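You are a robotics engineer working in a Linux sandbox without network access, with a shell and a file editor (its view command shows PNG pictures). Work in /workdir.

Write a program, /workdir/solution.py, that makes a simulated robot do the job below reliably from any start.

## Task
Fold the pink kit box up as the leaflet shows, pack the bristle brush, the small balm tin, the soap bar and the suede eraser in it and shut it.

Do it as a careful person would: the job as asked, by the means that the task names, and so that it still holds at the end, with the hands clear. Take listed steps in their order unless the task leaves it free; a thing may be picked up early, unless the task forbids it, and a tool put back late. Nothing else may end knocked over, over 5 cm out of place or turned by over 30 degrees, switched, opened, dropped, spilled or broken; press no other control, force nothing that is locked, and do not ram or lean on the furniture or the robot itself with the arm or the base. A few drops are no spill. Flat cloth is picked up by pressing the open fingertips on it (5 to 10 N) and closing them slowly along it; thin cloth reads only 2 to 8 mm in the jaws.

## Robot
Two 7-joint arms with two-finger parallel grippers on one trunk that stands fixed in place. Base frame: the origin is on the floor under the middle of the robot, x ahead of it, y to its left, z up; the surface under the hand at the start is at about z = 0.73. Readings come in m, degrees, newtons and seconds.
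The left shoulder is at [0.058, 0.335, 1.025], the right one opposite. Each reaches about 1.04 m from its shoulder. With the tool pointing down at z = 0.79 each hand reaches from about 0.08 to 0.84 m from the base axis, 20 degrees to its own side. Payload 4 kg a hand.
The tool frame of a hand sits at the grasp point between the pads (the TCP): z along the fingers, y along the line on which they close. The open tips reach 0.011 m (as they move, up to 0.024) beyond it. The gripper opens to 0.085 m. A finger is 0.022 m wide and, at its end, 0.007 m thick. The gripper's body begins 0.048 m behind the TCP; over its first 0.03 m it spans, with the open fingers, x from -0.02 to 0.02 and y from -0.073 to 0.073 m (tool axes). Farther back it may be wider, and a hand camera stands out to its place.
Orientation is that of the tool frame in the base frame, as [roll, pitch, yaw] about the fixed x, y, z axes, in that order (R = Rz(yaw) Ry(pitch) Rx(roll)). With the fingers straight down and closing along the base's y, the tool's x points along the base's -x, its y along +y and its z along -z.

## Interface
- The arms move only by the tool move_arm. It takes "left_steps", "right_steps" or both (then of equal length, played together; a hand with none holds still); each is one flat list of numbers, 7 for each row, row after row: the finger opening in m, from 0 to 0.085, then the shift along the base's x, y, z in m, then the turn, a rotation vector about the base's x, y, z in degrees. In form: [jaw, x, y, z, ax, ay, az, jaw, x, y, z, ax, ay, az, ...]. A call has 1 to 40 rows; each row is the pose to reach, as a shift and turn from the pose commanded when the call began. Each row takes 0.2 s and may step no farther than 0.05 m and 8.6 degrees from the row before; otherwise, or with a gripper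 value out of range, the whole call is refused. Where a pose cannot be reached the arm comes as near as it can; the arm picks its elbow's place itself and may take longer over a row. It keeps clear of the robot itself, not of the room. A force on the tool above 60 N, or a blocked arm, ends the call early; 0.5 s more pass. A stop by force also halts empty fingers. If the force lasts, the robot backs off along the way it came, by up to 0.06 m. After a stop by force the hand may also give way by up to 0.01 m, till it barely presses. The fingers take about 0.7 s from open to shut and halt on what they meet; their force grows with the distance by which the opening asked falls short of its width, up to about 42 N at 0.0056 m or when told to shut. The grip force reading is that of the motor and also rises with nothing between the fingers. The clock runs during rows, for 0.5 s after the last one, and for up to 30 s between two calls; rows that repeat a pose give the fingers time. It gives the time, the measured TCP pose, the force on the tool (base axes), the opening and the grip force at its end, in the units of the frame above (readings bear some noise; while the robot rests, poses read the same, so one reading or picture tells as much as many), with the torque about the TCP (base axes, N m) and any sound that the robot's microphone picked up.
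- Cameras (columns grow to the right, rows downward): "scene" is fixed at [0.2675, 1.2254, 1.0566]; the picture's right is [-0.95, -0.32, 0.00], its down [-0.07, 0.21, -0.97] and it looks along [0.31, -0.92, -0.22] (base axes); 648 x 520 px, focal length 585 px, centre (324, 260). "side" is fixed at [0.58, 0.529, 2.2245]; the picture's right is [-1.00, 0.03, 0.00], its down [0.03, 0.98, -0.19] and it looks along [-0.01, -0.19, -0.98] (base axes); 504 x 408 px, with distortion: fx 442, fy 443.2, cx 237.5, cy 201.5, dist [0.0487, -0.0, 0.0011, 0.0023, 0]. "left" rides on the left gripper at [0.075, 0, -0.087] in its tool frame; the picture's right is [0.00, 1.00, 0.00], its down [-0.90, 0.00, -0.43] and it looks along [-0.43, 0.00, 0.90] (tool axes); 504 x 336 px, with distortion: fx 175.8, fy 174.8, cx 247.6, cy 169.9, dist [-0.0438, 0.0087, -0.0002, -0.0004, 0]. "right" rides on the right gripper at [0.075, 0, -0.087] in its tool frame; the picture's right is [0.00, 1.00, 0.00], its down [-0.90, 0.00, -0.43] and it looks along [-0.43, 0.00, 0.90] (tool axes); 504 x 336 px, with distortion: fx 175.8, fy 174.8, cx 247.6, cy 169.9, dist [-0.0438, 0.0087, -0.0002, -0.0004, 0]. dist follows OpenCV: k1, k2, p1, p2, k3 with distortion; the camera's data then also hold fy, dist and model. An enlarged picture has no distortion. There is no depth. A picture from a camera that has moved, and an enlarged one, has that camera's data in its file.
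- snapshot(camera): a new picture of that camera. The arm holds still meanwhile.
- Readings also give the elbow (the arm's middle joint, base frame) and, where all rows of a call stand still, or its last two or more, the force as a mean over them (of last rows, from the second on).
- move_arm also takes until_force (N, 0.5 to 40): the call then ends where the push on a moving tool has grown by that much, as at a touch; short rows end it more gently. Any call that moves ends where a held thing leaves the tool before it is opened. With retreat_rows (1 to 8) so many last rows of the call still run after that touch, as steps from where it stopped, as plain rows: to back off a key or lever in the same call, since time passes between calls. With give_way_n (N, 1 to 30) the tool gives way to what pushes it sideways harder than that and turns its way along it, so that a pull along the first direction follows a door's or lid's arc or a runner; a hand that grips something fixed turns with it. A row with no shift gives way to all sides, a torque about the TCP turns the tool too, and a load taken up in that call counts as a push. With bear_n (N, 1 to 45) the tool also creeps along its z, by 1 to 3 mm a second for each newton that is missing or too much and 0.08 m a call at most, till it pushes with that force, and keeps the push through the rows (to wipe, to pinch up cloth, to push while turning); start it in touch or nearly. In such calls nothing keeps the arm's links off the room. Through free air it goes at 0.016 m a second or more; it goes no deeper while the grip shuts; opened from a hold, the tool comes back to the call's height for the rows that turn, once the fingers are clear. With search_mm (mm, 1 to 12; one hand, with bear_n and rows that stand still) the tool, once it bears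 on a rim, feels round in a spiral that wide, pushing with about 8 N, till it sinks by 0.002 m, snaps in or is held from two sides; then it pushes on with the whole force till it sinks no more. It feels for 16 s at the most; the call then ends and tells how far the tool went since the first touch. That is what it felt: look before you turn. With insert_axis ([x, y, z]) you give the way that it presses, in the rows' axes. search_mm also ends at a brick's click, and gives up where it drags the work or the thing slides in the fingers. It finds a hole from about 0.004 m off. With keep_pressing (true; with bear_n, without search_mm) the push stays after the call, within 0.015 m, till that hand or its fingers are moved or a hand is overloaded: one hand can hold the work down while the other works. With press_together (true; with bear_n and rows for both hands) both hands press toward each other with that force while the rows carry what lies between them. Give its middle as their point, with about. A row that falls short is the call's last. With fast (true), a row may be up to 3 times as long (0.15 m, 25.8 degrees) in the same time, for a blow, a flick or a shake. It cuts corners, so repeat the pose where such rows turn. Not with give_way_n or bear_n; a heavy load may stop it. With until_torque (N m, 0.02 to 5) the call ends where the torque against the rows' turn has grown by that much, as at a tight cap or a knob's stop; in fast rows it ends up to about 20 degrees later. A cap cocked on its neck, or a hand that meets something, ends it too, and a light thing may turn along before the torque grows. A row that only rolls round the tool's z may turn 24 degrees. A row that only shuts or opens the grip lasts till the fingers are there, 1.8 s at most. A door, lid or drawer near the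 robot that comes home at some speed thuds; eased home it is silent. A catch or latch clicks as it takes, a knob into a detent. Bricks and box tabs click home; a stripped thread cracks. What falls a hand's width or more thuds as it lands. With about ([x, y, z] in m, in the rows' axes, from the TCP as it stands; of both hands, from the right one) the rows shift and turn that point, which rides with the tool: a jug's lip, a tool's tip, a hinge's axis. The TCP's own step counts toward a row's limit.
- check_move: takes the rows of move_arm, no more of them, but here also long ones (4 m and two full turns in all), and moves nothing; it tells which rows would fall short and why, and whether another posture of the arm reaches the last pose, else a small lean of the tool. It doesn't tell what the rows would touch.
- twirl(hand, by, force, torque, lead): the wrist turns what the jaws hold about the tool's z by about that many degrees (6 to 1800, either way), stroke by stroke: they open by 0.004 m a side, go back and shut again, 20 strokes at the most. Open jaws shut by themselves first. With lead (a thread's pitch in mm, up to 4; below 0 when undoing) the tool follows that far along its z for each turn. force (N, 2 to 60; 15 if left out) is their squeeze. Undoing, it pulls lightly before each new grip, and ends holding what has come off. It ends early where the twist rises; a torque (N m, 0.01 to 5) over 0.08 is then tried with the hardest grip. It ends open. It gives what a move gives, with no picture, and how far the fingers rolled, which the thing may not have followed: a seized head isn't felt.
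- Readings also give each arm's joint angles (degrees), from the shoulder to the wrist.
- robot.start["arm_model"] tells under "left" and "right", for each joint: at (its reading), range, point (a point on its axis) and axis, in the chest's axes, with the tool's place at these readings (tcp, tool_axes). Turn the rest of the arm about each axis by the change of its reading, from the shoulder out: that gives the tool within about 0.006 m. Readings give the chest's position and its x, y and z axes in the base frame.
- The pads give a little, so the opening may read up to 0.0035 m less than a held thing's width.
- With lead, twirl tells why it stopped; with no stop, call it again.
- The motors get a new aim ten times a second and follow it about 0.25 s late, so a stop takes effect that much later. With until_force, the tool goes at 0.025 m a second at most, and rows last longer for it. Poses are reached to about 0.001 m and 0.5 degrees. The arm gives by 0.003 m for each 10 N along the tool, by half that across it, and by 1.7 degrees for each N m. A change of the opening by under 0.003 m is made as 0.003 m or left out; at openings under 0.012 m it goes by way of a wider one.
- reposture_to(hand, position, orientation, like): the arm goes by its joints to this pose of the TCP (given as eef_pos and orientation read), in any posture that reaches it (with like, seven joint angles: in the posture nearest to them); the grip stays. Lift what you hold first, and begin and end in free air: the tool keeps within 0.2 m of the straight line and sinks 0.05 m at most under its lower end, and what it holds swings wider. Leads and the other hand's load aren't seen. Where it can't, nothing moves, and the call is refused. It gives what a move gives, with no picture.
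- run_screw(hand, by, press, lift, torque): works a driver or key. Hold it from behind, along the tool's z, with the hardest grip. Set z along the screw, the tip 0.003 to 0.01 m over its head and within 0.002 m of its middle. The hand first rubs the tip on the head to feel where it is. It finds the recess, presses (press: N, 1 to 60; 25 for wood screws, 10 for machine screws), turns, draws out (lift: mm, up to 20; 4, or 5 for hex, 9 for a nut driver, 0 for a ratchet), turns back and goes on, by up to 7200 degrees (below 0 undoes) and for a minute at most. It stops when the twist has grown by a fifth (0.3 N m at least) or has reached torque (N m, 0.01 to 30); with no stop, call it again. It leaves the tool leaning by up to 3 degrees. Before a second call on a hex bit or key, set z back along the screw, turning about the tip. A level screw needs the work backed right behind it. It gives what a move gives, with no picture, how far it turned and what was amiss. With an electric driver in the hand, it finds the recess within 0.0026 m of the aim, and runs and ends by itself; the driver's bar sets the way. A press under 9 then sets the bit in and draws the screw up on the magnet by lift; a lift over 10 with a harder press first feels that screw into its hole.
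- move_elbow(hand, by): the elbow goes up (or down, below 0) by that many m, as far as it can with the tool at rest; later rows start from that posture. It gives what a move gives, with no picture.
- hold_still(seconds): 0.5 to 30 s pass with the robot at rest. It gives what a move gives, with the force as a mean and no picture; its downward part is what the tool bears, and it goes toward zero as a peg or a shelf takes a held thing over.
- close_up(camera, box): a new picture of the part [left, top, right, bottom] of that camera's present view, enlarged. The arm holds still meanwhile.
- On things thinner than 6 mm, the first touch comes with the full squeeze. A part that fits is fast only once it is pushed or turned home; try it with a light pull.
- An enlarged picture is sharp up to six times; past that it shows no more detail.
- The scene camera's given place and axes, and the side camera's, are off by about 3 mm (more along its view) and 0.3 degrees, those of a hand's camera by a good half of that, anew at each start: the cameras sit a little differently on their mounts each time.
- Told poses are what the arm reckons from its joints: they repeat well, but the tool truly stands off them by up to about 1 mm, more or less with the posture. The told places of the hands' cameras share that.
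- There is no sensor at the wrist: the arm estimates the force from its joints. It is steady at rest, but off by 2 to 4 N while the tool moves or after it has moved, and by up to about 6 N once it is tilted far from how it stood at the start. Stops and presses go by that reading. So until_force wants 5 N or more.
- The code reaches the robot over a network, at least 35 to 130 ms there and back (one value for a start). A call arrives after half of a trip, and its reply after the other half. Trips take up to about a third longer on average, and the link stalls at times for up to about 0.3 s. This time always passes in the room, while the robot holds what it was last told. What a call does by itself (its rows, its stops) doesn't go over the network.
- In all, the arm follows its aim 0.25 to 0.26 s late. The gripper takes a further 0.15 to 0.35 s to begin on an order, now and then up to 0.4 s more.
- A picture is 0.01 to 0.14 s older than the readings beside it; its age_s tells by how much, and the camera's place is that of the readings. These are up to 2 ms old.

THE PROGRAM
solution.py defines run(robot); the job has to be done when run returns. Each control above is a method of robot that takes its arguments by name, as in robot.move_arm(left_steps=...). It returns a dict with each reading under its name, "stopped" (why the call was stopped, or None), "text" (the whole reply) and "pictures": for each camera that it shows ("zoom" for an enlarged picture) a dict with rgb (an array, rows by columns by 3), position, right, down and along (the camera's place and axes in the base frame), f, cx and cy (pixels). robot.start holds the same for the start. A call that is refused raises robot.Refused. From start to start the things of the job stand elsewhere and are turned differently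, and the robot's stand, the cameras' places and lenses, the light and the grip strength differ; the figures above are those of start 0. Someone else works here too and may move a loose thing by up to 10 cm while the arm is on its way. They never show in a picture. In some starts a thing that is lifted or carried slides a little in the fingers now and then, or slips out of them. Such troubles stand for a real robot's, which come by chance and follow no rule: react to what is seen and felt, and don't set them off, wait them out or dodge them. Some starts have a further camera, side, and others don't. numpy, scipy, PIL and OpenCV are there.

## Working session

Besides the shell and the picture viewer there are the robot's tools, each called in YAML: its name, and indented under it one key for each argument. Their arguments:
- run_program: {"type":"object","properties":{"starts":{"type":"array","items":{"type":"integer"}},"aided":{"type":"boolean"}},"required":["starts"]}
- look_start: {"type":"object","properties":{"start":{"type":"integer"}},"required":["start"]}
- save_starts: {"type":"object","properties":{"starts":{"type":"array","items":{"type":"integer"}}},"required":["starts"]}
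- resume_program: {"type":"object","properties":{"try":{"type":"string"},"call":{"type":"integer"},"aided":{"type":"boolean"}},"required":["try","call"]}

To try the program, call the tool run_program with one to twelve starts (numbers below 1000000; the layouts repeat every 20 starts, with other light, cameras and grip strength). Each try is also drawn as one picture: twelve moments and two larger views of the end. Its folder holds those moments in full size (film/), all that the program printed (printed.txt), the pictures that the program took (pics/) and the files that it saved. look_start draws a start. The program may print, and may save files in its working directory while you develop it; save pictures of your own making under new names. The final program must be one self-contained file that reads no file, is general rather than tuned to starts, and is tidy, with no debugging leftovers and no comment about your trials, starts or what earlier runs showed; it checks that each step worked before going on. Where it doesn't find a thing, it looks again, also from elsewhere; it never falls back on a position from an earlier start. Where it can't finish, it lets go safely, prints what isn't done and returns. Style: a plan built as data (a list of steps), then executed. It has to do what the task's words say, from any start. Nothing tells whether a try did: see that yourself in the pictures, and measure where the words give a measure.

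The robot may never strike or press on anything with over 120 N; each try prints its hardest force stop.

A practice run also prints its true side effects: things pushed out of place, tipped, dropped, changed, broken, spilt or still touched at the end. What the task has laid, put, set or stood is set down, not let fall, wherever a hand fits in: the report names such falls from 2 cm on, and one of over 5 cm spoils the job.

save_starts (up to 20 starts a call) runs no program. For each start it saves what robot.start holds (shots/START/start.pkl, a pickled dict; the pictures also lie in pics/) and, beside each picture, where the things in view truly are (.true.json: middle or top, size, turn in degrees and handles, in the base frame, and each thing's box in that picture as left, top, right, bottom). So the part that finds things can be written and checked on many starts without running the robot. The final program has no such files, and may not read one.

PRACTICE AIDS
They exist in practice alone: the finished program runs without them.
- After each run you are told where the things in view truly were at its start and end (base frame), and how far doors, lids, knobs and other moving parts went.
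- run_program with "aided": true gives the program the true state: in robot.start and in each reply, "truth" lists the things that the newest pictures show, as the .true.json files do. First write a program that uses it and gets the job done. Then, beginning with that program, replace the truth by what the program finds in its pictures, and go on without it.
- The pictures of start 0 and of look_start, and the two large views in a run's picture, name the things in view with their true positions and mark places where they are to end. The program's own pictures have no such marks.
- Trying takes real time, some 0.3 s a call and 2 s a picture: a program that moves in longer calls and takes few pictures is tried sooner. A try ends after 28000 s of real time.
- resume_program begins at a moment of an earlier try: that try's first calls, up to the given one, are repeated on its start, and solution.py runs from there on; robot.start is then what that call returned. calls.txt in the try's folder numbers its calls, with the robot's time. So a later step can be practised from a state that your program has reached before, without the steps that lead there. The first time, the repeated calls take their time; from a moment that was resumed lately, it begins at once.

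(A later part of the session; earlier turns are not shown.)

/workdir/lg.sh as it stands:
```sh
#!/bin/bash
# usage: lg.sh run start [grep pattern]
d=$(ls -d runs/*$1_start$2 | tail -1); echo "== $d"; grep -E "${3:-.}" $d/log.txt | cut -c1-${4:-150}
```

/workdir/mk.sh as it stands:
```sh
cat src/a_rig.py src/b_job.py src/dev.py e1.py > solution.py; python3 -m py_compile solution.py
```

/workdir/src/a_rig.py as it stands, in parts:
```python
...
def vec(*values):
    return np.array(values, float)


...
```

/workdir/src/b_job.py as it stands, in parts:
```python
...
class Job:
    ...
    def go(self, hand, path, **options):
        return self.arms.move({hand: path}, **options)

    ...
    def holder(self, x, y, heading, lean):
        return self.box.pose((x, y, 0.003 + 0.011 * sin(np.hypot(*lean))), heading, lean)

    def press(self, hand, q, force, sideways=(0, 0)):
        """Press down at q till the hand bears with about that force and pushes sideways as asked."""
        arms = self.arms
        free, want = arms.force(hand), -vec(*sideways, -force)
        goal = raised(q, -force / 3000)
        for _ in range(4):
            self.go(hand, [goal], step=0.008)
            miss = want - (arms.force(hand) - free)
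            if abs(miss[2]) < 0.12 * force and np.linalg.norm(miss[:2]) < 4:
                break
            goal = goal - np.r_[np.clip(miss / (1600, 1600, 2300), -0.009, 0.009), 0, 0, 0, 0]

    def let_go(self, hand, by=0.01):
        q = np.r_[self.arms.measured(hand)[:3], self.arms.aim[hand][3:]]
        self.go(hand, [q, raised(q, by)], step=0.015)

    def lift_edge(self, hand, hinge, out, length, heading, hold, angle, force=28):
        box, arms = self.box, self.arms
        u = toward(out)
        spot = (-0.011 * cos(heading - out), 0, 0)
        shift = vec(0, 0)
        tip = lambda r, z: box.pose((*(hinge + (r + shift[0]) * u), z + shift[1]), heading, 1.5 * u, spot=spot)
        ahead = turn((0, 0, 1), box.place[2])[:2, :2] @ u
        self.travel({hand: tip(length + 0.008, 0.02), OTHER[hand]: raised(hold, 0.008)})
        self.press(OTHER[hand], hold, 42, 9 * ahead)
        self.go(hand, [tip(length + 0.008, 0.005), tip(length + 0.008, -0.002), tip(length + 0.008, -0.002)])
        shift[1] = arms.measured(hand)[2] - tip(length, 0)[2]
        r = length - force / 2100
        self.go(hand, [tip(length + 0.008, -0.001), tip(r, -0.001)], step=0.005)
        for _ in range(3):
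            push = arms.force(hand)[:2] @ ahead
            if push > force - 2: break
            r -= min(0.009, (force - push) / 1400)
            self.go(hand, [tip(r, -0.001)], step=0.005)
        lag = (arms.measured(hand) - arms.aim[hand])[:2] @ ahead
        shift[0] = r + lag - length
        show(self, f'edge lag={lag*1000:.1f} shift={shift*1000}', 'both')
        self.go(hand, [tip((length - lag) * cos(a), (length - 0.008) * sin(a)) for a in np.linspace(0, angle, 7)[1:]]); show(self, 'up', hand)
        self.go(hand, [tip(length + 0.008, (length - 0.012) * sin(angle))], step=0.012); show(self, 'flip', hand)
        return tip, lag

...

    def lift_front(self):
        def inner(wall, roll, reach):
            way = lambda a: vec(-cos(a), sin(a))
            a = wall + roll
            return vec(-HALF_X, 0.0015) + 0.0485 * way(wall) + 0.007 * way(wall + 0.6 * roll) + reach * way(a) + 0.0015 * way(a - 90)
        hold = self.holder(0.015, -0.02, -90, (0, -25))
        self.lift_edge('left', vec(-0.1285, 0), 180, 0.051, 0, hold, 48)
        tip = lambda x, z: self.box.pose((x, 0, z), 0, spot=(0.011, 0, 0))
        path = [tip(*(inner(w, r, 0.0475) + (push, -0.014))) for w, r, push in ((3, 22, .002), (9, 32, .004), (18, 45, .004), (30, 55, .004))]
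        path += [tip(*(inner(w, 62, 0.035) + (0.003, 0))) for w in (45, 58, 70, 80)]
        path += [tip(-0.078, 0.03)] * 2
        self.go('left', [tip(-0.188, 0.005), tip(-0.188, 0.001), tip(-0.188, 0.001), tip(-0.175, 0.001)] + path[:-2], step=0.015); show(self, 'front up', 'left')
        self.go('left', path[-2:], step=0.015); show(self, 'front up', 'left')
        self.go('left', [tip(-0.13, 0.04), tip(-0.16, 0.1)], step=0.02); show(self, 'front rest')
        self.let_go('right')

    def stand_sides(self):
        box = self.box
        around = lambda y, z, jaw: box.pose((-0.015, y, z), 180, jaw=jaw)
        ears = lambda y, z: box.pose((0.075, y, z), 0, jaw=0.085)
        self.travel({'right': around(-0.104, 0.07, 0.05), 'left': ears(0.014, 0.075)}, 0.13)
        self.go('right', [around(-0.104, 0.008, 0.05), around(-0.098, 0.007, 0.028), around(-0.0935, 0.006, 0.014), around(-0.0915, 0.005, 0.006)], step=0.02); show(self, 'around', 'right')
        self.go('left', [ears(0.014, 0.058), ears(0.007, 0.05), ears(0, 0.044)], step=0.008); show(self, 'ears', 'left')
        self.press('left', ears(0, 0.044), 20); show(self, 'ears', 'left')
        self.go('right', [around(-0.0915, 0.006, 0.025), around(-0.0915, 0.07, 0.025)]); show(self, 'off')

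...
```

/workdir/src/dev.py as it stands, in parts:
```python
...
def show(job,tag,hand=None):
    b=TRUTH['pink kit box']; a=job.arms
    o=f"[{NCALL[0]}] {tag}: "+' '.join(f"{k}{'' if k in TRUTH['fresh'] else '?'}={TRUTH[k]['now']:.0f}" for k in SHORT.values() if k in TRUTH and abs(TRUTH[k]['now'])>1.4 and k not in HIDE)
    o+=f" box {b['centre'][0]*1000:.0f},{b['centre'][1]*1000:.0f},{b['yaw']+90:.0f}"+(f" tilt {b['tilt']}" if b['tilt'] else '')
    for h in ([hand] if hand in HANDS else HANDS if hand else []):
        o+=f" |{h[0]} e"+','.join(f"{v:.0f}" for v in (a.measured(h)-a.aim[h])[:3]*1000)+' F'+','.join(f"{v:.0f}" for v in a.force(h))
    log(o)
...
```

run_program:
  starts: [9,14,6]
  aided: true

```text
start 9: the program ran to its end; ended at 144 s after 89 calls; force stops 0; side effects: none; picture: runs/038_start9/film.png
truly, at the start (base frame, m): pink kit box middle [0.561, 0.262, 0.731], turned -92.0 degrees; bristle brush middle [0.605, -0.06, 0.749], turned -90.0 degrees; pink kit box inside top [0.563, 0.262, 0.733], turned -92.0 degrees; small balm tin middle [0.53, 0.005, 0.748], turned -90.0 degrees; soap bar middle [0.525, -0.088, 0.748], turned -86.0 degrees; suede eraser middle [0.452, -0.03, 0.747], turned -95.0 degrees; pink kit box left side middle [0.565, 0.378, 0.731], turned to 0.0 degrees (shut 90.0, open 0.0); pink kit box left front ear middle [0.463, 0.382, 0.731], turned to -0.0 degrees (shut 90.0, open 0.0); pink kit box front wall middle [0.46, 0.266, 0.731], turned to -0.0 degrees (shut 90.0, open 0.0); pink kit box wall top middle [0.432, 0.267, 0.731], turned to -0.0 degrees (shut 90.0, open 0.0); pink kit box inner wall middle [0.405, 0.268, 0.731], turned to 0.0 degrees (shut 90.0, open 0.0); pink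 kit box left back ear middle [0.666, 0.375, 0.731], turned to 0.0 degrees (shut 90.0, open 0.0); pink kit box back wall middle [0.663, 0.259, 0.731], turned to -0.0 degrees (shut 90.0, open 0.0); pink kit box right side middle [0.557, 0.146, 0.731], turned to 0.0 degrees (shut 90.0, open 0.0); pink kit box right front ear middle [0.455, 0.15, 0.731], turned to -0.0 degrees (shut 90.0, open 0.0); goods board middle [0.53, -0.04, 0.734], turned -90.0 degrees
truly, at the end (base frame, m): pink kit box middle [0.604, 0.264, 0.732], turned -92.0 degrees; bristle brush middle [0.605, -0.06, 0.749], turned -90.0 degrees; pink kit box inside top [0.606, 0.264, 0.733], turned -92.0 degrees; small balm tin middle [0.53, 0.005, 0.748], turned -90.0 degrees; soap bar middle [0.525, -0.088, 0.748], turned -86.0 degrees; suede eraser middle [0.452, -0.03, 0.747], turned -95.0 degrees; pink kit box right side middle [0.601, 0.165, 0.755], turned to 70.8 degrees (shut 90.0, open 0.0); pink kit box left side middle [0.607, 0.364, 0.755], turned to 70.0 degrees (shut 90.0, open 0.0); pink kit box right back ear middle [0.676, 0.188, 0.764], turned to 88.4 degrees (shut 90.0, open 0.0); pink kit box left back ear middle [0.68, 0.336, 0.764], turned to 88.1 degrees (shut 90.0, open 0.0); pink kit box left front ear middle [0.528, 0.339, 0.764], turned to 80.4 degrees (shut 90.0, open 0.0); pink kit box right front ear middle [0.524, 0.194, 0.764], turned to 80.9 degrees (shut 90.0, open 0.0); pink kit box back wall middle [0.705, 0.261, 0.732], turned to -0.0 degrees (shut 90.0, open 0.0); pink kit box front wall middle [0.503, 0.267, 0.732], turned to 0.6 degrees (shut 90.0, open 0.0); pink kit box wall top middle [0.475, 0.268, 0.732], turned to 1.3 degrees (shut 90.0, open 0.0); pink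 kit box right lid wing middle [0.801, 0.152, 0.732], turned to 0.0 degrees (shut 90.0, open 0.0)
truly, parts that move: pink kit box left side turns from 90 (shut) to 0 (open) degrees: 0 at the start, 0 to 136.2 on the way, 70 at the end; pink kit box left front ear turns from 90 (shut) to 0 (open) degrees: -0 at the start, -3 to 157.7 on the way, 80.4 at the end; pink kit box front wall turns from 90 (shut) to 0 (open) degrees: -0 at the start, -0 to 0.6 on the way, 0.6 at the end; pink kit box wall top turns from 90 (shut) to 0 (open) degrees: -0 at the start, -0 to 1.3 on the way, 1.3 at the end; pink kit box inner wall turns from 90 (shut) to 0 (open) degrees: 0 at the start, 0 to 1 on the way, 1 at the end; pink kit box left back ear turns from 90 (shut) to 0 (open) degrees: 0 at the start, -2.9 to 171 on the way, 88.1 at the end; pink kit box back wall turns from 90 (shut) to 0 (open) degrees: -0 at the start, -0 to -0 on the way, -0 at the end; pink kit box right side turns from 90 (shut) to 0 (open) degrees: 0 at the start, 0 to 136.8 on the way, 70.8 at the end

start 14: the program ran to its end; ended at 138 s after 85 calls; force stops 0; side effects: none; picture: runs/038_start14/film.png
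truly, at the start (base frame, m): pink kit box middle [0.458, 0.115, 0.731], turned -85.0 degrees; bristle brush middle [0.505, -0.21, 0.749], turned -90.0 degrees; pink kit box inside top [0.459, 0.116, 0.733], turned -85.0 degrees; small balm tin middle [0.43, -0.145, 0.748], turned -90.0 degrees; soap bar middle [0.425, -0.238, 0.748], turned -86.0 degrees; suede eraser middle [0.352, -0.18, 0.747], turned -95.0 degrees; pink kit box right side middle [0.467, 0.0, 0.731], turned to 0.0 degrees (shut 90.0, open 0.0); pink kit box right front ear middle [0.365, -0.009, 0.731], turned to -0.0 degrees (shut 90.0, open 0.0); pink kit box front wall middle [0.357, 0.107, 0.731], turned to -0.0 degrees (shut 90.0, open 0.0); pink kit box right back ear middle [0.568, 0.008, 0.731], turned to 0.0 degrees (shut 90.0, open 0.0); pink kit box back wall middle [0.559, 0.124, 0.731], turned to -0.0 degrees (shut 90.0, open 0.0); pink kit box wall top middle [0.329, 0.105, 0.731], turned to -0.0 degrees (shut 90.0, open 0.0); pink kit box inner wall middle [0.302, 0.102, 0.731], turned to 0.0 degrees (shut 90.0, open 0.0); pink kit box left side middle [0.448, 0.231, 0.731], turned to 0.0 degrees (shut 90.0, open 0.0); pink kit box left front ear middle [0.346, 0.223, 0.731], turned to -0.0 degrees (shut 90.0, open 0.0); pink kit box left back ear middle [0.548, 0.239, 0.731], turned to 0.0 degrees (shut 90.0, open 0.0)
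truly, at the end (base frame, m): pink kit box middle [0.461, 0.117, 0.732], turned -86.0 degrees; bristle brush middle [0.505, -0.21, 0.749], turned -90.0 degrees; pink kit box inside top [0.463, 0.117, 0.733], turned -86.0 degrees; small balm tin middle [0.43, -0.145, 0.748], turned -90.0 degrees; soap bar middle [0.425, -0.238, 0.748], turned -86.0 degrees; suede eraser middle [0.352, -0.18, 0.747], turned -95.0 degrees; pink kit box right back ear middle [0.54, 0.047, 0.764], turned to 88.5 degrees (shut 90.0, open 0.0); pink kit box left back ear middle [0.531, 0.195, 0.764], turned to 88.3 degrees (shut 90.0, open 0.0); pink kit box left side middle [0.455, 0.216, 0.755], turned to 70.5 degrees (shut 90.0, open 0.0); pink kit box right side middle [0.467, 0.017, 0.755], turned to 70.5 degrees (shut 90.0, open 0.0); pink kit box left front ear middle [0.379, 0.184, 0.764], turned to 80.9 degrees (shut 90.0, open 0.0); pink kit box right front ear middle [0.388, 0.039, 0.764], turned to 81.7 degrees (shut 90.0, open 0.0); pink kit box back wall middle [0.562, 0.123, 0.732], turned to -0.0 degrees (shut 90.0, open 0.0); pink kit box right lid wing middle [0.668, 0.023, 0.732], turned to 0.0 degrees (shut 90.0, open 0.0); pink kit box left lid wing middle [0.655, 0.234, 0.732], turned to 0.0 degrees (shut 90.0, open 0.0); pink kit box front wall middle [0.36, 0.11, 0.732], turned to 0.0 degrees (shut 90.0, open 0.0)
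truly, parts that move: pink kit box right side turns from 90 (shut) to 0 (open) degrees: 0 at the start, 0 to 137.3 on the way, 70.5 at the end; pink kit box right front ear turns from 90 (shut) to 0 (open) degrees: -0 at the start, -4.8 to 159.8 on the way, 81.7 at the end; pink kit box front wall turns from 90 (shut) to 0 (open) degrees: -0 at the start, -0.1 to -0 on the way, 0 at the end; pink kit box right back ear turns from 90 (shut) to 0 (open) degrees: 0 at the start, -4.8 to 171.4 on the way, 88.5 at the end; pink kit box back wall turns from 90 (shut) to 0 (open) degrees: -0 at the start, -0 to -0 on the way, -0 at the end; pink kit box wall top turns from 90 (shut) to 0 (open) degrees: -0 at the start, -0.4 to 11 on the way, -0.4 at the end; pink kit box inner wall turns from 90 (shut) to 0 (open) degrees: 0 at the start, 0 to 34.3 on the way, 11.9 at the end; pink kit box left side turns from 90 (shut) to 0 (open) degrees: 0 at the start, 0 to 137.7 on the way, 70.5 at the end

start 6: the program ran to its end; ended at 134 s after 85 calls; force stops 0; side effects: none; picture: runs/038_start6/film.png
truly, at the start (base frame, m): pink kit box middle [0.485, 0.055, 0.731], turned -90.0 degrees; bristle brush middle [0.555, -0.26, 0.749], turned -90.0 degrees; pink kit box inside top [0.487, 0.055, 0.733], turned -90.0 degrees; small balm tin middle [0.48, -0.195, 0.748], turned -90.0 degrees; soap bar middle [0.475, -0.288, 0.748], turned -86.0 degrees; suede eraser middle [0.402, -0.23, 0.747], turned -95.0 degrees; pink kit box back wall middle [0.587, 0.055, 0.731], turned to -0.0 degrees (shut 90.0, open 0.0); pink kit box left side middle [0.485, 0.171, 0.731], turned to 0.0 degrees (shut 90.0, open 0.0); pink kit box left back ear middle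 [0.586, 0.171, 0.731], turned to 0.0 degrees (shut 90.0, open 0.0); pink kit box front wall middle [0.384, 0.055, 0.731], turned to -0.0 degrees (shut 90.0, open 0.0); pink kit box lid middle [0.683, 0.055, 0.731], turned to 0.0 degrees (shut 90.0, open 0.0); pink kit box left lid wing middle [0.686, 0.161, 0.731], turned to 0.0 degrees (shut 90.0, open 0.0); pink kit box left front ear middle [0.383, 0.171, 0.731], turned to -0.0 degrees (shut 90.0, open 0.0); pink kit box right side middle [0.485, -0.061, 0.731], turned to 0.0 degrees (shut 90.0, open 0.0); pink kit box right back ear middle [0.586, -0.061, 0.731], turned to 0.0 degrees (shut 90.0, open 0.0); pink kit box wall top middle [0.356, 0.055, 0.731], turned to -0.0 degrees (shut 90.0, open 0.0)
truly, at the end (base frame, m): pink kit box middle [0.492, 0.057, 0.732], turned -92.0 degrees; bristle brush middle [0.555, -0.26, 0.749], turned -90.0 degrees; pink kit box inside top [0.494, 0.057, 0.733], turned -92.0 degrees; small balm tin middle [0.48, -0.195, 0.748], turned -90.0 degrees; soap bar middle [0.475, -0.288, 0.748], turned -86.0 degrees; suede eraser middle [0.402, -0.23, 0.747], turned -95.0 degrees; pink kit box right back ear middle [0.564, -0.02, 0.764], turned to 88.2 degrees (shut 90.0, open 0.0); pink kit box left back ear middle [0.568, 0.128, 0.764], turned to 88.5 degrees (shut 90.0, open 0.0); pink kit box left side middle [0.495, 0.156, 0.755], turned to 70.2 degrees (shut 90.0, open 0.0); pink kit box right side middle [0.489, -0.044, 0.755], turned to 69.1 degrees (shut 90.0, open 0.0); pink kit box left front ear middle [0.416, 0.131, 0.764], turned to 81.0 degrees (shut 90.0, open 0.0); pink kit box right front ear middle [0.412, -0.015, 0.765], turned to 80.7 degrees (shut 90.0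, open 0.0); pink kit box back wall middle [0.593, 0.054, 0.732], turned to -0.0 degrees (shut 90.0, open 0.0); pink kit box right lid wing middle [0.689, -0.055, 0.732], turned to 0.0 degrees (shut 90.0, open 0.0); pink kit box left lid wing middle [0.695, 0.157, 0.732], turned to 0.0 degrees (shut 90.0, open 0.0); pink kit box front wall middle [0.391, 0.059, 0.732], turned to 0.0 degrees (shut 90.0, open 0.0)
truly, parts that move: pink kit box back wall turns from 90 (shut) to 0 (open) degrees: -0 at the start, -0 to -0 on the way, -0 at the end; pink kit box left side turns from 90 (shut) to 0 (open) degrees: 0 at the start, 0 to 136.8 on the way, 70.2 at the end; pink kit box left back ear turns from 90 (shut) to 0 (open) degrees: 0 at the start, -3.8 to 172 on the way, 88.5 at the end; pink kit box front wall turns from 90 (shut) to 0 (open) degrees: -0 at the start, -0.1 to 0.1 on the way, 0 at the end; pink kit box lid turns from 90 (shut) to 0 (open) degrees: 0 at the start, 0 to 0 on the way, -0 at the end; pink kit box left lid wing turns from 90 (shut) to 0 (open) degrees: 0 at the start, 0 to 0 on the way, 0 at the end; pink kit box left front ear turns from 90 (shut) to 0 (open) degrees: -0 at the start, -3.9 to 158.4 on the way, 81 at the end; pink kit box right side turns from 90 (shut) to 0 (open) degrees: 0 at the start, 0 to 135.3 on the way, 69.1 at the end
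```

```bash
cd /workdir && for s in 9 14 6; do ./lg.sh "" $s 'LOOK|STOP|NOTE'; done
```

```text
== runs/038_start9
[4] == LOOK flat t=8.7:  box 561,262,-2
[20] == LOOK side_right t=31.7: sR=70 box 563,264,-1
[36] == LOOK ears_right t=60.9: sR=71 feR=81 beR=89 box 562,264,-1
[53] == LOOK side_left t=85.0: sL=70 sR=71 feR=81 beR=89 box 563,264,-1
[70] == LOOK ears_left t=113.8: sL=70 sR=71 feL=81 feR=81 beL=88 beR=89 box 565,264,-1
   STOP 75 stopped in row 1 (right hand): the arm was blocked; the commanded pose is now the measured one
[89] == LOOK front t=144.3: sL=70 sR=71 feL=80 feR=81 box 604,264,-2
== runs/038_start14
[4] == LOOK flat t=8.7:  box 458,115,5
[21] == LOOK side_right t=31.0: sR=70 box 458,115,5
[36] == LOOK ears_right t=57.7: sR=70 feR=82 beR=89 box 457,116,5
[52] == LOOK side_left t=80.3: sL=70 sR=70 feR=82 beR=89 box 458,116,5
[68] == LOOK ears_left t=108.6: sL=70 sR=70 feL=81 feR=82 beL=88 beR=89 box 458,116,5
[85] == LOOK front t=137.5: sL=70 sR=70 feL=81 feR=82 in?=12 box 461,117,4
== runs/038_start6
[4] == LOOK flat t=8.5:  box 485,55,0
[20] == LOOK side_right t=30.0: sR=69 box 485,58,0
[35] == LOOK ears_right t=56.2: sR=69 feR=81 beR=88 box 485,58,0
[51] == LOOK side_left t=77.9: sL=70 sR=69 feR=81 beR=88 box 486,58,0
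[68] == LOOK ears_left t=105.7: sL=70 sR=69 feL=81 feR=81 beL=89 beR=88 box 486,57,0
[85] == LOOK front t=133.6: sL=70 sR=69 feL=81 feR=81 in?=12 box 492,57,-2
```

```bash
cd /workdir && for s in 9 14 6; do ./lg.sh "" $s | sed -n '/LOOK ears_left/,$p' | sed 's/sL=[0-9]* sR=[0-9]* feL=8[0-9] feR=8[0-9]//'; done; sed -n '69,82p' runs/038_start9/calls.txt | cut -c1-160; grep -h 'edge\| up:' runs/038_start*/log.txt | cut -c1-150 | sed 's/ [fb]e[LR]=[0-9]*//g'
```

```text
[70] == LOOK ears_left t=113.8:  beL=88 beR=89 box 565,264,-1
   STOP 75 stopped in row 1 (right hand): the arm was blocked; the commanded pose is now the measured one
[80] edge lag=2.1 shift=[-38.2   0.1]:  box 602,264,-2 |l e-2,-0,1 F-4,0,5 |r e0,0,-0 F1,-1,5
[81] up:  box 604,264,-2 |l e1,1,0 F-0,0,-1
[82] flip:  box 604,264,-2 |l e-0,-0,-0 F1,-0,1
[83] front up:  box 604,264,-2 |l e-0,0,0 F-1,-0,1
[84] front up:  box 604,264,-2 |l e0,-0,0 F0,-1,2
[85] front rest:  box 604,264,-2
[89] == LOOK front t=144.3:  box 604,264,-2
[68] == LOOK ears_left t=108.6:  beL=88 beR=89 box 458,116,5
[76] edge lag=16.2 shift=[-3.8  0.3]:  box 460,117,4 |l e-16,0,1 F-26,-5,5 |r e17,6,29 F8,2,39
[77] up:  top=11 in=34 box 463,117,3 |l e-12,2,3 F-21,1,11
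[78] flip:  in=12 box 463,117,3 |l e-1,0,-0 F2,0,-1
[79] front up:  in=12 box 463,117,4 |l e-1,-0,0 F0,0,-1
[80] front up:  in=12 box 462,117,4 |l e-0,-0,0 F1,1,1
[81] front rest:  in=12 box 462,117,4
[85] == LOOK front t=137.5:  in?=12 box 461,117,4
[68] == LOOK ears_left t=105.7:  beL=89 beR=88 box 486,57,0
[76] edge lag=17.9 shift=[-5.5  0.2]:  box 490,57,-1 |l e-18,2,1 F-28,-1,9 |r e14,2,25 F10,0,37
[77] up:  top=11 in=35 box 494,57,-2 |l e-12,3,3 F-19,5,13
[78] flip:  in=12 box 493,57,-2 |l e-0,-0,0 F0,-0,0
[79] front up:  in=12 box 493,57,-2 |l e-1,-1,0 F-0,-0,0
[80] front up:  in=12 box 493,57,-2 |l e-1,-0,-0 F1,0,0
[81] front rest:  in=12 box 493,57,-2
[85] == LOOK front t=133.6:  in?=12 box 492,57,-2
69 113.8 s snapshot
70 113.9 s snapshot
71 118.0 s move_arm
72 119.2 s move_arm
73 120.1 s move_arm
74 121.0 s move_arm
75 122.3 s move_arm
76 123.4 s move_arm
77 125.2 s move_arm
78 126.1 s move_arm
79 127.0 s move_arm
80 128.0 s move_arm
81 129.8 s move_arm
82 130.9 s move_arm
[12] edge lag=20.4 shift=[-1.7 -0.1]:  box 458,115,5 |l e6,5,18 F-0,9,40 |r e1,-20,1 F-2,-28,10
[13] up: sR=35 box 458,116,5 |r e1,-18,3 F-3,-26,11
[43] edge lag=16.2 shift=[-1.2  0.2]: sR=70 box 458,116,5 |l e-2,16,1 F-6,29,6 |r e8,-0,24 F-2,-10,40
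[44] up: sL=37 sR=70 box 458,116,5 |l e-2,13,4 F-4,24,9
[76] edge lag=16.2 shift=[-3.8  0.3]: sL=70 sR=70 box 460,117,4 |l e-16,0,1 F-26,-5,5 |r e17,6,29 F8,2,39
[77] up: sL=70 sR=70 top=11 in=34 box 463,117,3 |l e-12,2,3 F-21,1,11
[79] front up: sL=70 sR=70 in=12 box 463,117,4 |l e-1,-0,0 F0,0,-1
[80] front up: sL=70 sR=70 in=12 box 462,117,4 |l e-0,-0,0 F1,1,1
[11] edge lag=19.7 shift=[-0.6  0.2]:  box 486,55,0 |l e7,3,20 F0,9,40 |r e-0,-20,1 F-5,-26,9
[12] up: sR=34 box 486,58,0 |r e-0,-15,2 F-5,-21,9
[42] edge lag=17.8 shift=[-0.8  0.2]: sR=69 box 486,58,0 |l e-0,18,1 F-1,26,6 |r e6,-1,23 F-3,-8,38
[43] up: sL=37 sR=69 box 486,58,0 |l e-0,14,4 F-3,23,12
[76] edge lag=17.9 shift=[-5.5  0.2]: sL=70 sR=69 box 490,57,-1 |l e-18,2,1 F-28,-1,9 |r e14,2,25 F10,0,37
[77] up: sL=70 sR=69 top=11 in=35 box 494,57,-2 |l e-12,3,3 F-19,5,13
[79] front up: sL=70 sR=69 in=12 box 493,57,-2 |l e-1,-1,0 F-0,-0,0
[80] front up: sL=70 sR=69 in=12 box 493,57,-2 |l e-1,-0,-0 F1,0,0
[11] edge lag=19.4 shift=[-1.6 -0.4]:  box 562,263,-2 |l e8,7,22 F0,9,38 |r e1,-19,1 F-8,-26,12
[12] up: sR=32 box 563,264,-1 |r e2,-18,-0 F-5,-23,8
[44] edge lag=21.2 shift=[0.4 0.2]: sR=71 box 564,266,-1 |l e0,21,2 F-0,26,2 |r e10,3,34 F-3,-9,38
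[45] up: sL=38 sR=71 box 564,264,-1 |l e-0,15,5 F-2,19,9
[80] edge lag=2.1 shift=[-38.2   0.1]: sL=70 sR=71 box 602,264,-2 |l e-2,-0,1 F-4,0,5 |r e0,0,-0 F1,-1,5
[81] up: sL=70 sR=71 box 604,264,-2 |l e1,1,0 F-0,0,-1
[83] front up: sL=70 sR=71 box 604,264,-2 |l e-0,0,0 F-1,-0,1
[84] front up: sL=70 sR=71 box 604,264,-2 |l e0,-0,0 F0,-1,2
```

```bash
cd /workdir && python3 - <<'E'
s=open('src/b_job.py').read()
s=s.replace("""0.009, 0.009), 0, 0, 0, 0]
""","""0.009, 0.009), 0, 0, 0, 0]
            goal[2] = max(goal[2], q[2] - 0.033)
""")
s=s.replace("def lift_edge(self, hand, hinge, out, length, heading, hold, angle, force=28):","def lift_edge(self, hand, hinge, out, length, heading, hold, angle, lean=(0, 0), force=28):")
s=s.replace("heading, 1.5 * u, spot=spot)","heading, 1.5 * u + lean, spot=spot)")
a=s.index('    def lift_front'); b=s.index('    def stand_sides')
s=s[:a]+'''    def lift_front(self):
        hold = self.holder(0.015, -0.01, 0, (12, 18))
        tip, _ = self.lift_edge('right', vec(-0.1285, -0.01), 180, 0.051, 0, hold, 50, (0, -12))
        at = lambda *points: [tip(-x / 1000 - 0.1285, z / 1000) for x, z in points]
        self.go('right', at((-190, 5), (-190, 0), (-190, 0), (-176, 0), (-172, 8), (-162, 24), (-145, 38)), step=0.015); show(self, 'front up', 'right')
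        self.go('right', at((-122, 42)), step=0.015); show(self, 'front up', 'right')
        self.go('right', at((-100, 36), (-78, 30), (-78, 30)), step=0.015); show(self, 'front up', 'right')
        self.go('right', at((-130, 40), (-165, 60), (-165, 110)), step=0.025); show(self, 'front rest')
        self.let_go('left')

'''+s[b:]
open('src/b_job.py','w').write(s)
E
bash mk.sh
```

```text
(no output)
```

run_program:
  starts: [9,14,6]
  aided: true

```text
start 9: the program ran to its end; ended at 145 s after 91 calls; force stops 0; side effects: none; picture: runs/039_start9/film.png
truly, at the start (base frame, m): pink kit box middle [0.561, 0.262, 0.731], turned -92.0 degrees; bristle brush middle [0.605, -0.06, 0.749], turned -90.0 degrees; pink kit box inside top [0.563, 0.262, 0.733], turned -92.0 degrees; small balm tin middle [0.53, 0.005, 0.748], turned -90.0 degrees; soap bar middle [0.525, -0.088, 0.748], turned -86.0 degrees; suede eraser middle [0.452, -0.03, 0.747], turned -95.0 degrees; pink kit box left side middle [0.565, 0.378, 0.731], turned to 0.0 degrees (shut 90.0, open 0.0); pink kit box left front ear middle [0.463, 0.382, 0.731], turned to -0.0 degrees (shut 90.0, open 0.0); pink kit box front wall middle [0.46, 0.266, 0.731], turned to -0.0 degrees (shut 90.0, open 0.0); pink kit box wall top middle [0.432, 0.267, 0.731], turned to -0.0 degrees (shut 90.0, open 0.0); pink kit box inner wall middle [0.405, 0.268, 0.731], turned to 0.0 degrees (shut 90.0, open 0.0); pink kit box left back ear middle [0.666, 0.375, 0.731], turned to 0.0 degrees (shut 90.0, open 0.0); pink kit box back wall middle [0.663, 0.259, 0.731], turned to -0.0 degrees (shut 90.0, open 0.0); pink kit box right side middle [0.557, 0.146, 0.731], turned to 0.0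 degrees (shut 90.0, open 0.0); pink kit box right front ear middle [0.455, 0.15, 0.731], turned to -0.0 degrees (shut 90.0, open 0.0); goods board middle [0.53, -0.04, 0.734], turned -90.0 degrees
truly, at the end (base frame, m): pink kit box middle [0.565, 0.266, 0.732], turned -91.0 degrees; bristle brush middle [0.605, -0.06, 0.749], turned -90.0 degrees; pink kit box inside top [0.566, 0.266, 0.733], turned -91.0 degrees; small balm tin middle [0.53, 0.005, 0.748], turned -90.0 degrees; soap bar middle [0.525, -0.088, 0.748], turned -86.0 degrees; suede eraser middle [0.452, -0.03, 0.747], turned -95.0 degrees; pink kit box left back ear middle [0.64, 0.339, 0.764], turned to 88.6 degrees (shut 90.0, open 0.0); pink kit box right back ear middle [0.635, 0.191, 0.764], turned to 91.8 degrees (shut 90.0, open 0.0); pink kit box left side middle [0.567, 0.366, 0.755], turned to 70.1 degrees (shut 90.0, open 0.0); pink kit box right side middle [0.562, 0.167, 0.755], turned to 70.7 degrees (shut 90.0, open 0.0); pink kit box left front ear middle [0.489, 0.341, 0.764], turned to 81.4 degrees (shut 90.0, open 0.0); pink kit box right front ear middle [0.485, 0.196, 0.764], turned to 80.9 degrees (shut 90.0, open 0.0); pink kit box back wall middle [0.666, 0.264, 0.732], turned to -0.0 degrees (shut 90.0, open 0.0); pink kit box left lid wing middle [0.767, 0.368, 0.732], turned to 0.0 degrees (shut 90.0, open 0.0); pink kit box right lid wing middle [0.763, 0.156, 0.732], turned to 0.0 degrees (shut 90.0, open 0.0); pink kit box lid middle [0.762, 0.262, 0.731], turned to -0.0 degrees (shut 90.0, open 0.0)
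truly, parts that move: pink kit box left side turns from 90 (shut) to 0 (open) degrees: 0 at the start, 0 to 136.6 on the way, 70.1 at the end; pink kit box left front ear turns from 90 (shut) to 0 (open) degrees: -0 at the start, -3.6 to 158.7 on the way, 81.4 at the end; pink kit box front wall turns from 90 (shut) to 0 (open) degrees: -0 at the start, -0.1 to 13.2 on the way, 0 at the end; pink kit box wall top turns from 90 (shut) to 0 (open) degrees: -0 at the start, -0.2 to 13.4 on the way, -0.2 at the end; pink kit box inner wall turns from 90 (shut) to 0 (open) degrees: 0 at the start, 0 to 134.1 on the way, 64.6 at the end; pink kit box left back ear turns from 90 (shut) to 0 (open) degrees: 0 at the start, -3.6 to 171.9 on the way, 88.6 at the end; pink kit box back wall turns from 90 (shut) to 0 (open) degrees: -0 at the start, -0 to -0 on the way, -0 at the end; pink kit box right side turns from 90 (shut) to 0 (open) degrees: 0 at the start, 0 to 137.4 on the way, 70.7 at the end

start 14: the program ran to its end; ended at 140 s after 84 calls; force stops 0; side effects: none; picture: runs/039_start14/film.png
truly, at the start (base frame, m): pink kit box middle [0.458, 0.115, 0.731], turned -85.0 degrees; bristle brush middle [0.505, -0.21, 0.749], turned -90.0 degrees; pink kit box inside top [0.459, 0.116, 0.733], turned -85.0 degrees; small balm tin middle [0.43, -0.145, 0.748], turned -90.0 degrees; soap bar middle [0.425, -0.238, 0.748], turned -86.0 degrees; suede eraser middle [0.352, -0.18, 0.747], turned -95.0 degrees; pink kit box right side middle [0.467, 0.0, 0.731], turned to 0.0 degrees (shut 90.0, open 0.0); pink kit box right front ear middle [0.365, -0.009, 0.731], turned to -0.0 degrees (shut 90.0, open 0.0); pink kit box front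 wall middle [0.357, 0.107, 0.731], turned to -0.0 degrees (shut 90.0, open 0.0); pink kit box right back ear middle [0.568, 0.008, 0.731], turned to 0.0 degrees (shut 90.0, open 0.0); pink kit box back wall middle [0.559, 0.124, 0.731], turned to -0.0 degrees (shut 90.0, open 0.0); pink kit box wall top middle [0.329, 0.105, 0.731], turned to -0.0 degrees (shut 90.0, open 0.0); pink kit box inner wall middle [0.302, 0.102, 0.731], turned to 0.0 degrees (shut 90.0, open 0.0); pink kit box left side middle [0.448, 0.231, 0.731], turned to 0.0 degrees (shut 90.0, open 0.0); pink kit box left front ear middle [0.346, 0.223, 0.731], turned to -0.0 degrees (shut 90.0, open 0.0); pink kit box left back ear middle [0.548, 0.239, 0.731], turned to 0.0 degrees (shut 90.0, open 0.0)
truly, at the end (base frame, m): pink kit box middle [0.461, 0.116, 0.732], turned -85.0 degrees; bristle brush middle [0.505, -0.21, 0.749], turned -90.0 degrees; pink kit box inside top [0.462, 0.116, 0.733], turned -85.0 degrees; small balm tin middle [0.43, -0.145, 0.748], turned -90.0 degrees; soap bar middle [0.425, -0.238, 0.748], turned -86.0 degrees; suede eraser middle [0.352, -0.18, 0.747], turned -95.0 degrees; pink kit box right back ear middle [0.541, 0.049, 0.764], turned to 88.5 degrees (shut 90.0, open 0.0); pink kit box left back ear middle [0.528, 0.196, 0.764], turned to 88.6 degrees (shut 90.0, open 0.0); pink kit box right side middle [0.469, 0.017, 0.755], turned to 70.4 degrees (shut 90.0, open 0.0); pink kit box left side middle [0.452, 0.215, 0.755], turned to 70.5 degrees (shut 90.0, open 0.0); pink kit box right front ear middle [0.39, 0.037, 0.764], turned to 81.7 degrees (shut 90.0, open 0.0); pink kit box left front ear middle [0.377, 0.181, 0.764], turned to 80.9 degrees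 (shut 90.0, open 0.0); pink kit box back wall middle [0.562, 0.125, 0.732], turned to -0.0 degrees (shut 90.0, open 0.0); pink kit box right lid wing middle [0.669, 0.028, 0.732], turned to 0.0 degrees (shut 90.0, open 0.0); pink kit box left lid wing middle [0.651, 0.239, 0.732], turned to 0.0 degrees (shut 90.0, open 0.0); pink kit box front wall middle [0.36, 0.107, 0.732], turned to 0.0 degrees (shut 90.0, open 0.0)
truly, parts that move: pink kit box right side turns from 90 (shut) to 0 (open) degrees: 0 at the start, 0 to 137.4 on the way, 70.4 at the end; pink kit box right front ear turns from 90 (shut) to 0 (open) degrees: -0 at the start, -4.9 to 159 on the way, 81.7 at the end; pink kit box front wall turns from 90 (shut) to 0 (open) degrees: -0 at the start, -0.1 to 11.5 on the way, 0 at the end; pink kit box right back ear turns from 90 (shut) to 0 (open) degrees: 0 at the start, -4.9 to 171.8 on the way, 88.5 at the end; pink kit box back wall turns from 90 (shut) to 0 (open) degrees: -0 at the start, -0 to -0 on the way, -0 at the end; pink kit box wall top turns from 90 (shut) to 0 (open) degrees: -0 at the start, -0.3 to 13.9 on the way, -0.3 at the end; pink kit box inner wall turns from 90 (shut) to 0 (open) degrees: 0 at the start, 0 to 135.4 on the way, 68.5 at the end; pink kit box left side turns from 90 (shut) to 0 (open) degrees: 0 at the start, 0 to 137.1 on the way, 70.5 at the end

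start 6: the program ran to its end; ended at 136 s after 85 calls; force stops 0; side effects: none; picture: runs/039_start6/film.png
truly, at the start (base frame, m): pink kit box middle [0.485, 0.055, 0.731], turned -90.0 degrees; bristle brush middle [0.555, -0.26, 0.749], turned -90.0 degrees; pink kit box inside top [0.487, 0.055, 0.733], turned -90.0 degrees; small balm tin middle [0.48, -0.195, 0.748], turned -90.0 degrees; soap bar middle [0.475, -0.288, 0.748], turned -86.0 degrees; suede eraser middle [0.402, -0.23, 0.747], turned -95.0 degrees; pink kit box back wall middle [0.587, 0.055, 0.731], turned to -0.0 degrees (shut 90.0, open 0.0); pink kit box left side middle [0.485, 0.171, 0.731], turned to 0.0 degrees (shut 90.0, open 0.0); pink kit box left back ear middle [0.586, 0.171, 0.731], turned to 0.0 degrees (shut 90.0, open 0.0); pink kit box front wall middle [0.384, 0.055, 0.731], turned to -0.0 degrees (shut 90.0, open 0.0); pink kit box lid middle [0.683, 0.055, 0.731], turned to 0.0 degrees (shut 90.0, open 0.0); pink kit box left lid wing middle [0.686, 0.161, 0.731], turned to 0.0 degrees (shut 90.0, open 0.0); pink kit box left front ear middle [0.383, 0.171, 0.731], turned to -0.0 degrees (shut 90.0, open 0.0); pink kit box right side middle [0.485, -0.061, 0.731], turned to 0.0 degrees (shut 90.0, open 0.0); pink kit box right back ear middle [0.586, -0.061, 0.731], turned to 0.0 degrees (shut 90.0, open 0.0); pink kit box wall top middle [0.356, 0.055, 0.731], turned to -0.0 degrees (shut 90.0, open 0.0)
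truly, at the end (base frame, m): pink kit box middle [0.487, 0.054, 0.732], turned -90.0 degrees; bristle brush middle [0.555, -0.26, 0.749], turned -90.0 degrees; pink kit box inside top [0.488, 0.054, 0.733], turned -90.0 degrees; small balm tin middle [0.48, -0.195, 0.748], turned -90.0 degrees; soap bar middle [0.475, -0.288, 0.748], turned -86.0 degrees; suede eraser middle [0.402, -0.23, 0.747], turned -95.0 degrees; pink kit box right back ear middle [0.561, -0.02, 0.764], turned to 88.6 degrees (shut 90.0, open 0.0); pink kit box left back ear middle [0.56, 0.128, 0.764], turned to 88.6 degrees (shut 90.0, open 0.0); pink kit box right side middle [0.487, -0.046, 0.755], turned to 70.2 degrees (shut 90.0, open 0.0); pink kit box left side middle [0.486, 0.154, 0.755], turned to 70.1 degrees (shut 90.0, open 0.0); pink kit box right front ear middle [0.409, -0.019, 0.764], turned to 80.8 degrees (shut 90.0, open 0.0); pink kit box left front ear middle [0.409, 0.126, 0.764], turned to 81.3 degrees (shut 90.0, open 0.0); pink kit box back wall middle [0.588, 0.054, 0.732], turned to 0.0 degrees (shut 90.0, open 0.0); pink kit box left lid wing middle [0.686, 0.161, 0.732], turned to 0.0 degrees (shut 90.0, open 0.0); pink kit box right lid wing middle [0.688, -0.051, 0.732], turned to 0.0 degrees (shut 90.0, open 0.0); pink kit box lid middle [0.684, 0.055, 0.731], turned to -0.0 degrees (shut 90.0, open 0.0)
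truly, parts that move: pink kit box back wall turns from 90 (shut) to 0 (open) degrees: -0 at the start, -0 to -0 on the way, 0 at the end; pink kit box left side turns from 90 (shut) to 0 (open) degrees: 0 at the start, 0 to 136.8 on the way, 70.1 at the end; pink kit box left back ear turns from 90 (shut) to 0 (open) degrees: 0 at the start, -3.9 to 171.5 on the way, 88.6 at the end; pink kit box front wall turns from 90 (shut) to 0 (open) degrees: -0 at the start, -0.1 to 11.9 on the way, 0 at the end; pink kit box lid turns from 90 (shut) to 0 (open) degrees: 0 at the start, 0 to 0 on the way, -0 at the end; pink kit box left lid wing turns from 90 (shut) to 0 (open) degrees: 0 at the start, 0 to 0 on the way, 0 at the end; pink kit box left front ear turns from 90 (shut) to 0 (open) degrees: -0 at the start, -3.9 to 159.1 on the way, 81.3 at the end; pink kit box right side turns from 90 (shut) to 0 (open) degrees: 0 at the start, 0 to 137 on the way, 70.2 at the end
```

```bash
cd /workdir && for s in 9 14 6; do ./lg.sh "" $s | sed -n '/LOOK ears_left/,$p' | grep -E 'LOOK|STOP|NOTE'; done
```

```text
[71] == LOOK ears_left t=115.3: sL=70 sR=71 feL=81 feR=81 beL=89 beR=92 box 564,266,-1
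[91] == LOOK front t=144.6: sL=70 sR=71 feL=81 feR=81 in?=65 box 565,266,-1
[66] == LOOK ears_left t=110.7: sL=70 sR=70 feL=81 feR=82 beL=89 beR=89 box 459,115,5
[84] == LOOK front t=139.9: sL=70 sR=70 feL=81 feR=82 in?=68 box 461,116,5
[67] == LOOK ears_left t=107.5: sL=70 sR=70 feL=81 feR=81 beL=89 beR=89 box 486,54,0
[85] == LOOK front t=136.2: sL=70 sR=70 feL=81 feR=81 in?=69 box 487,54,0
```

```bash
cd /workdir && ./lg.sh 039 9 | sed -n '/LOOK ears_left/,$p' | sed 's/sL=[0-9]* sR=[0-9]* feL=8[0-9] feR=8[0-9]//' | sed -n '2,8p'; python3 - <<'E'
s=open('src/b_job.py').read()
a=s.index("        self.go('right', at((-190, 5)"); b=s.index("        self.go('right', at((-130, 40)")
s=s[:a]+'''        self.go('right', at((-190, 5), (-190, 0), (-190, 0), (-176, 0), (-172, 10), (-162, 28), (-145, 48)), step=0.015); show(self, 'front up', 'right')
        self.go('right', at((-122, 64), (-101, 74)), step=0.015); show(self, 'front up', 'right')
        self.go('right', at((-92, 74), (-88, 55), (-84, 40), (-78, 30), (-78, 30)), step=0.015); show(self, 'front up', 'right')
'''+s[b:]
s=s.replace("180, 0.051, 0, hold, 50, (0, -12))","180, 0.051, 0, hold, 48, (0, -12))")
open('src/b_job.py','w').write(s)
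E
bash mk.sh
```

```text
[81] edge lag=23.6 shift=[-3.3  0.3]:  box 566,266,-1 |l e15,-0,27 F10,-1,39 |r e-24,2,1 F-27,-5,8
[82] up:  top=7 in=60 box 566,266,-1 |r e-6,2,11 F-11,-2,16
[83] flip:  in=27 box 566,266,-1 |r e0,-0,0 F1,1,2
[84] front up:  fw=11 top=10 in=53 box 566,266,-1 |r e-1,-0,1 F-3,2,1
[85] front up:  fw=13 top=13 in=80 box 566,266,-1 |r e-3,-0,1 F-5,0,1
[86] front up:  top=9 in=134 box 566,266,-1 |r e0,-1,2 F-2,-1,5
[87] front rest:  in=65 box 566,266,-1
```

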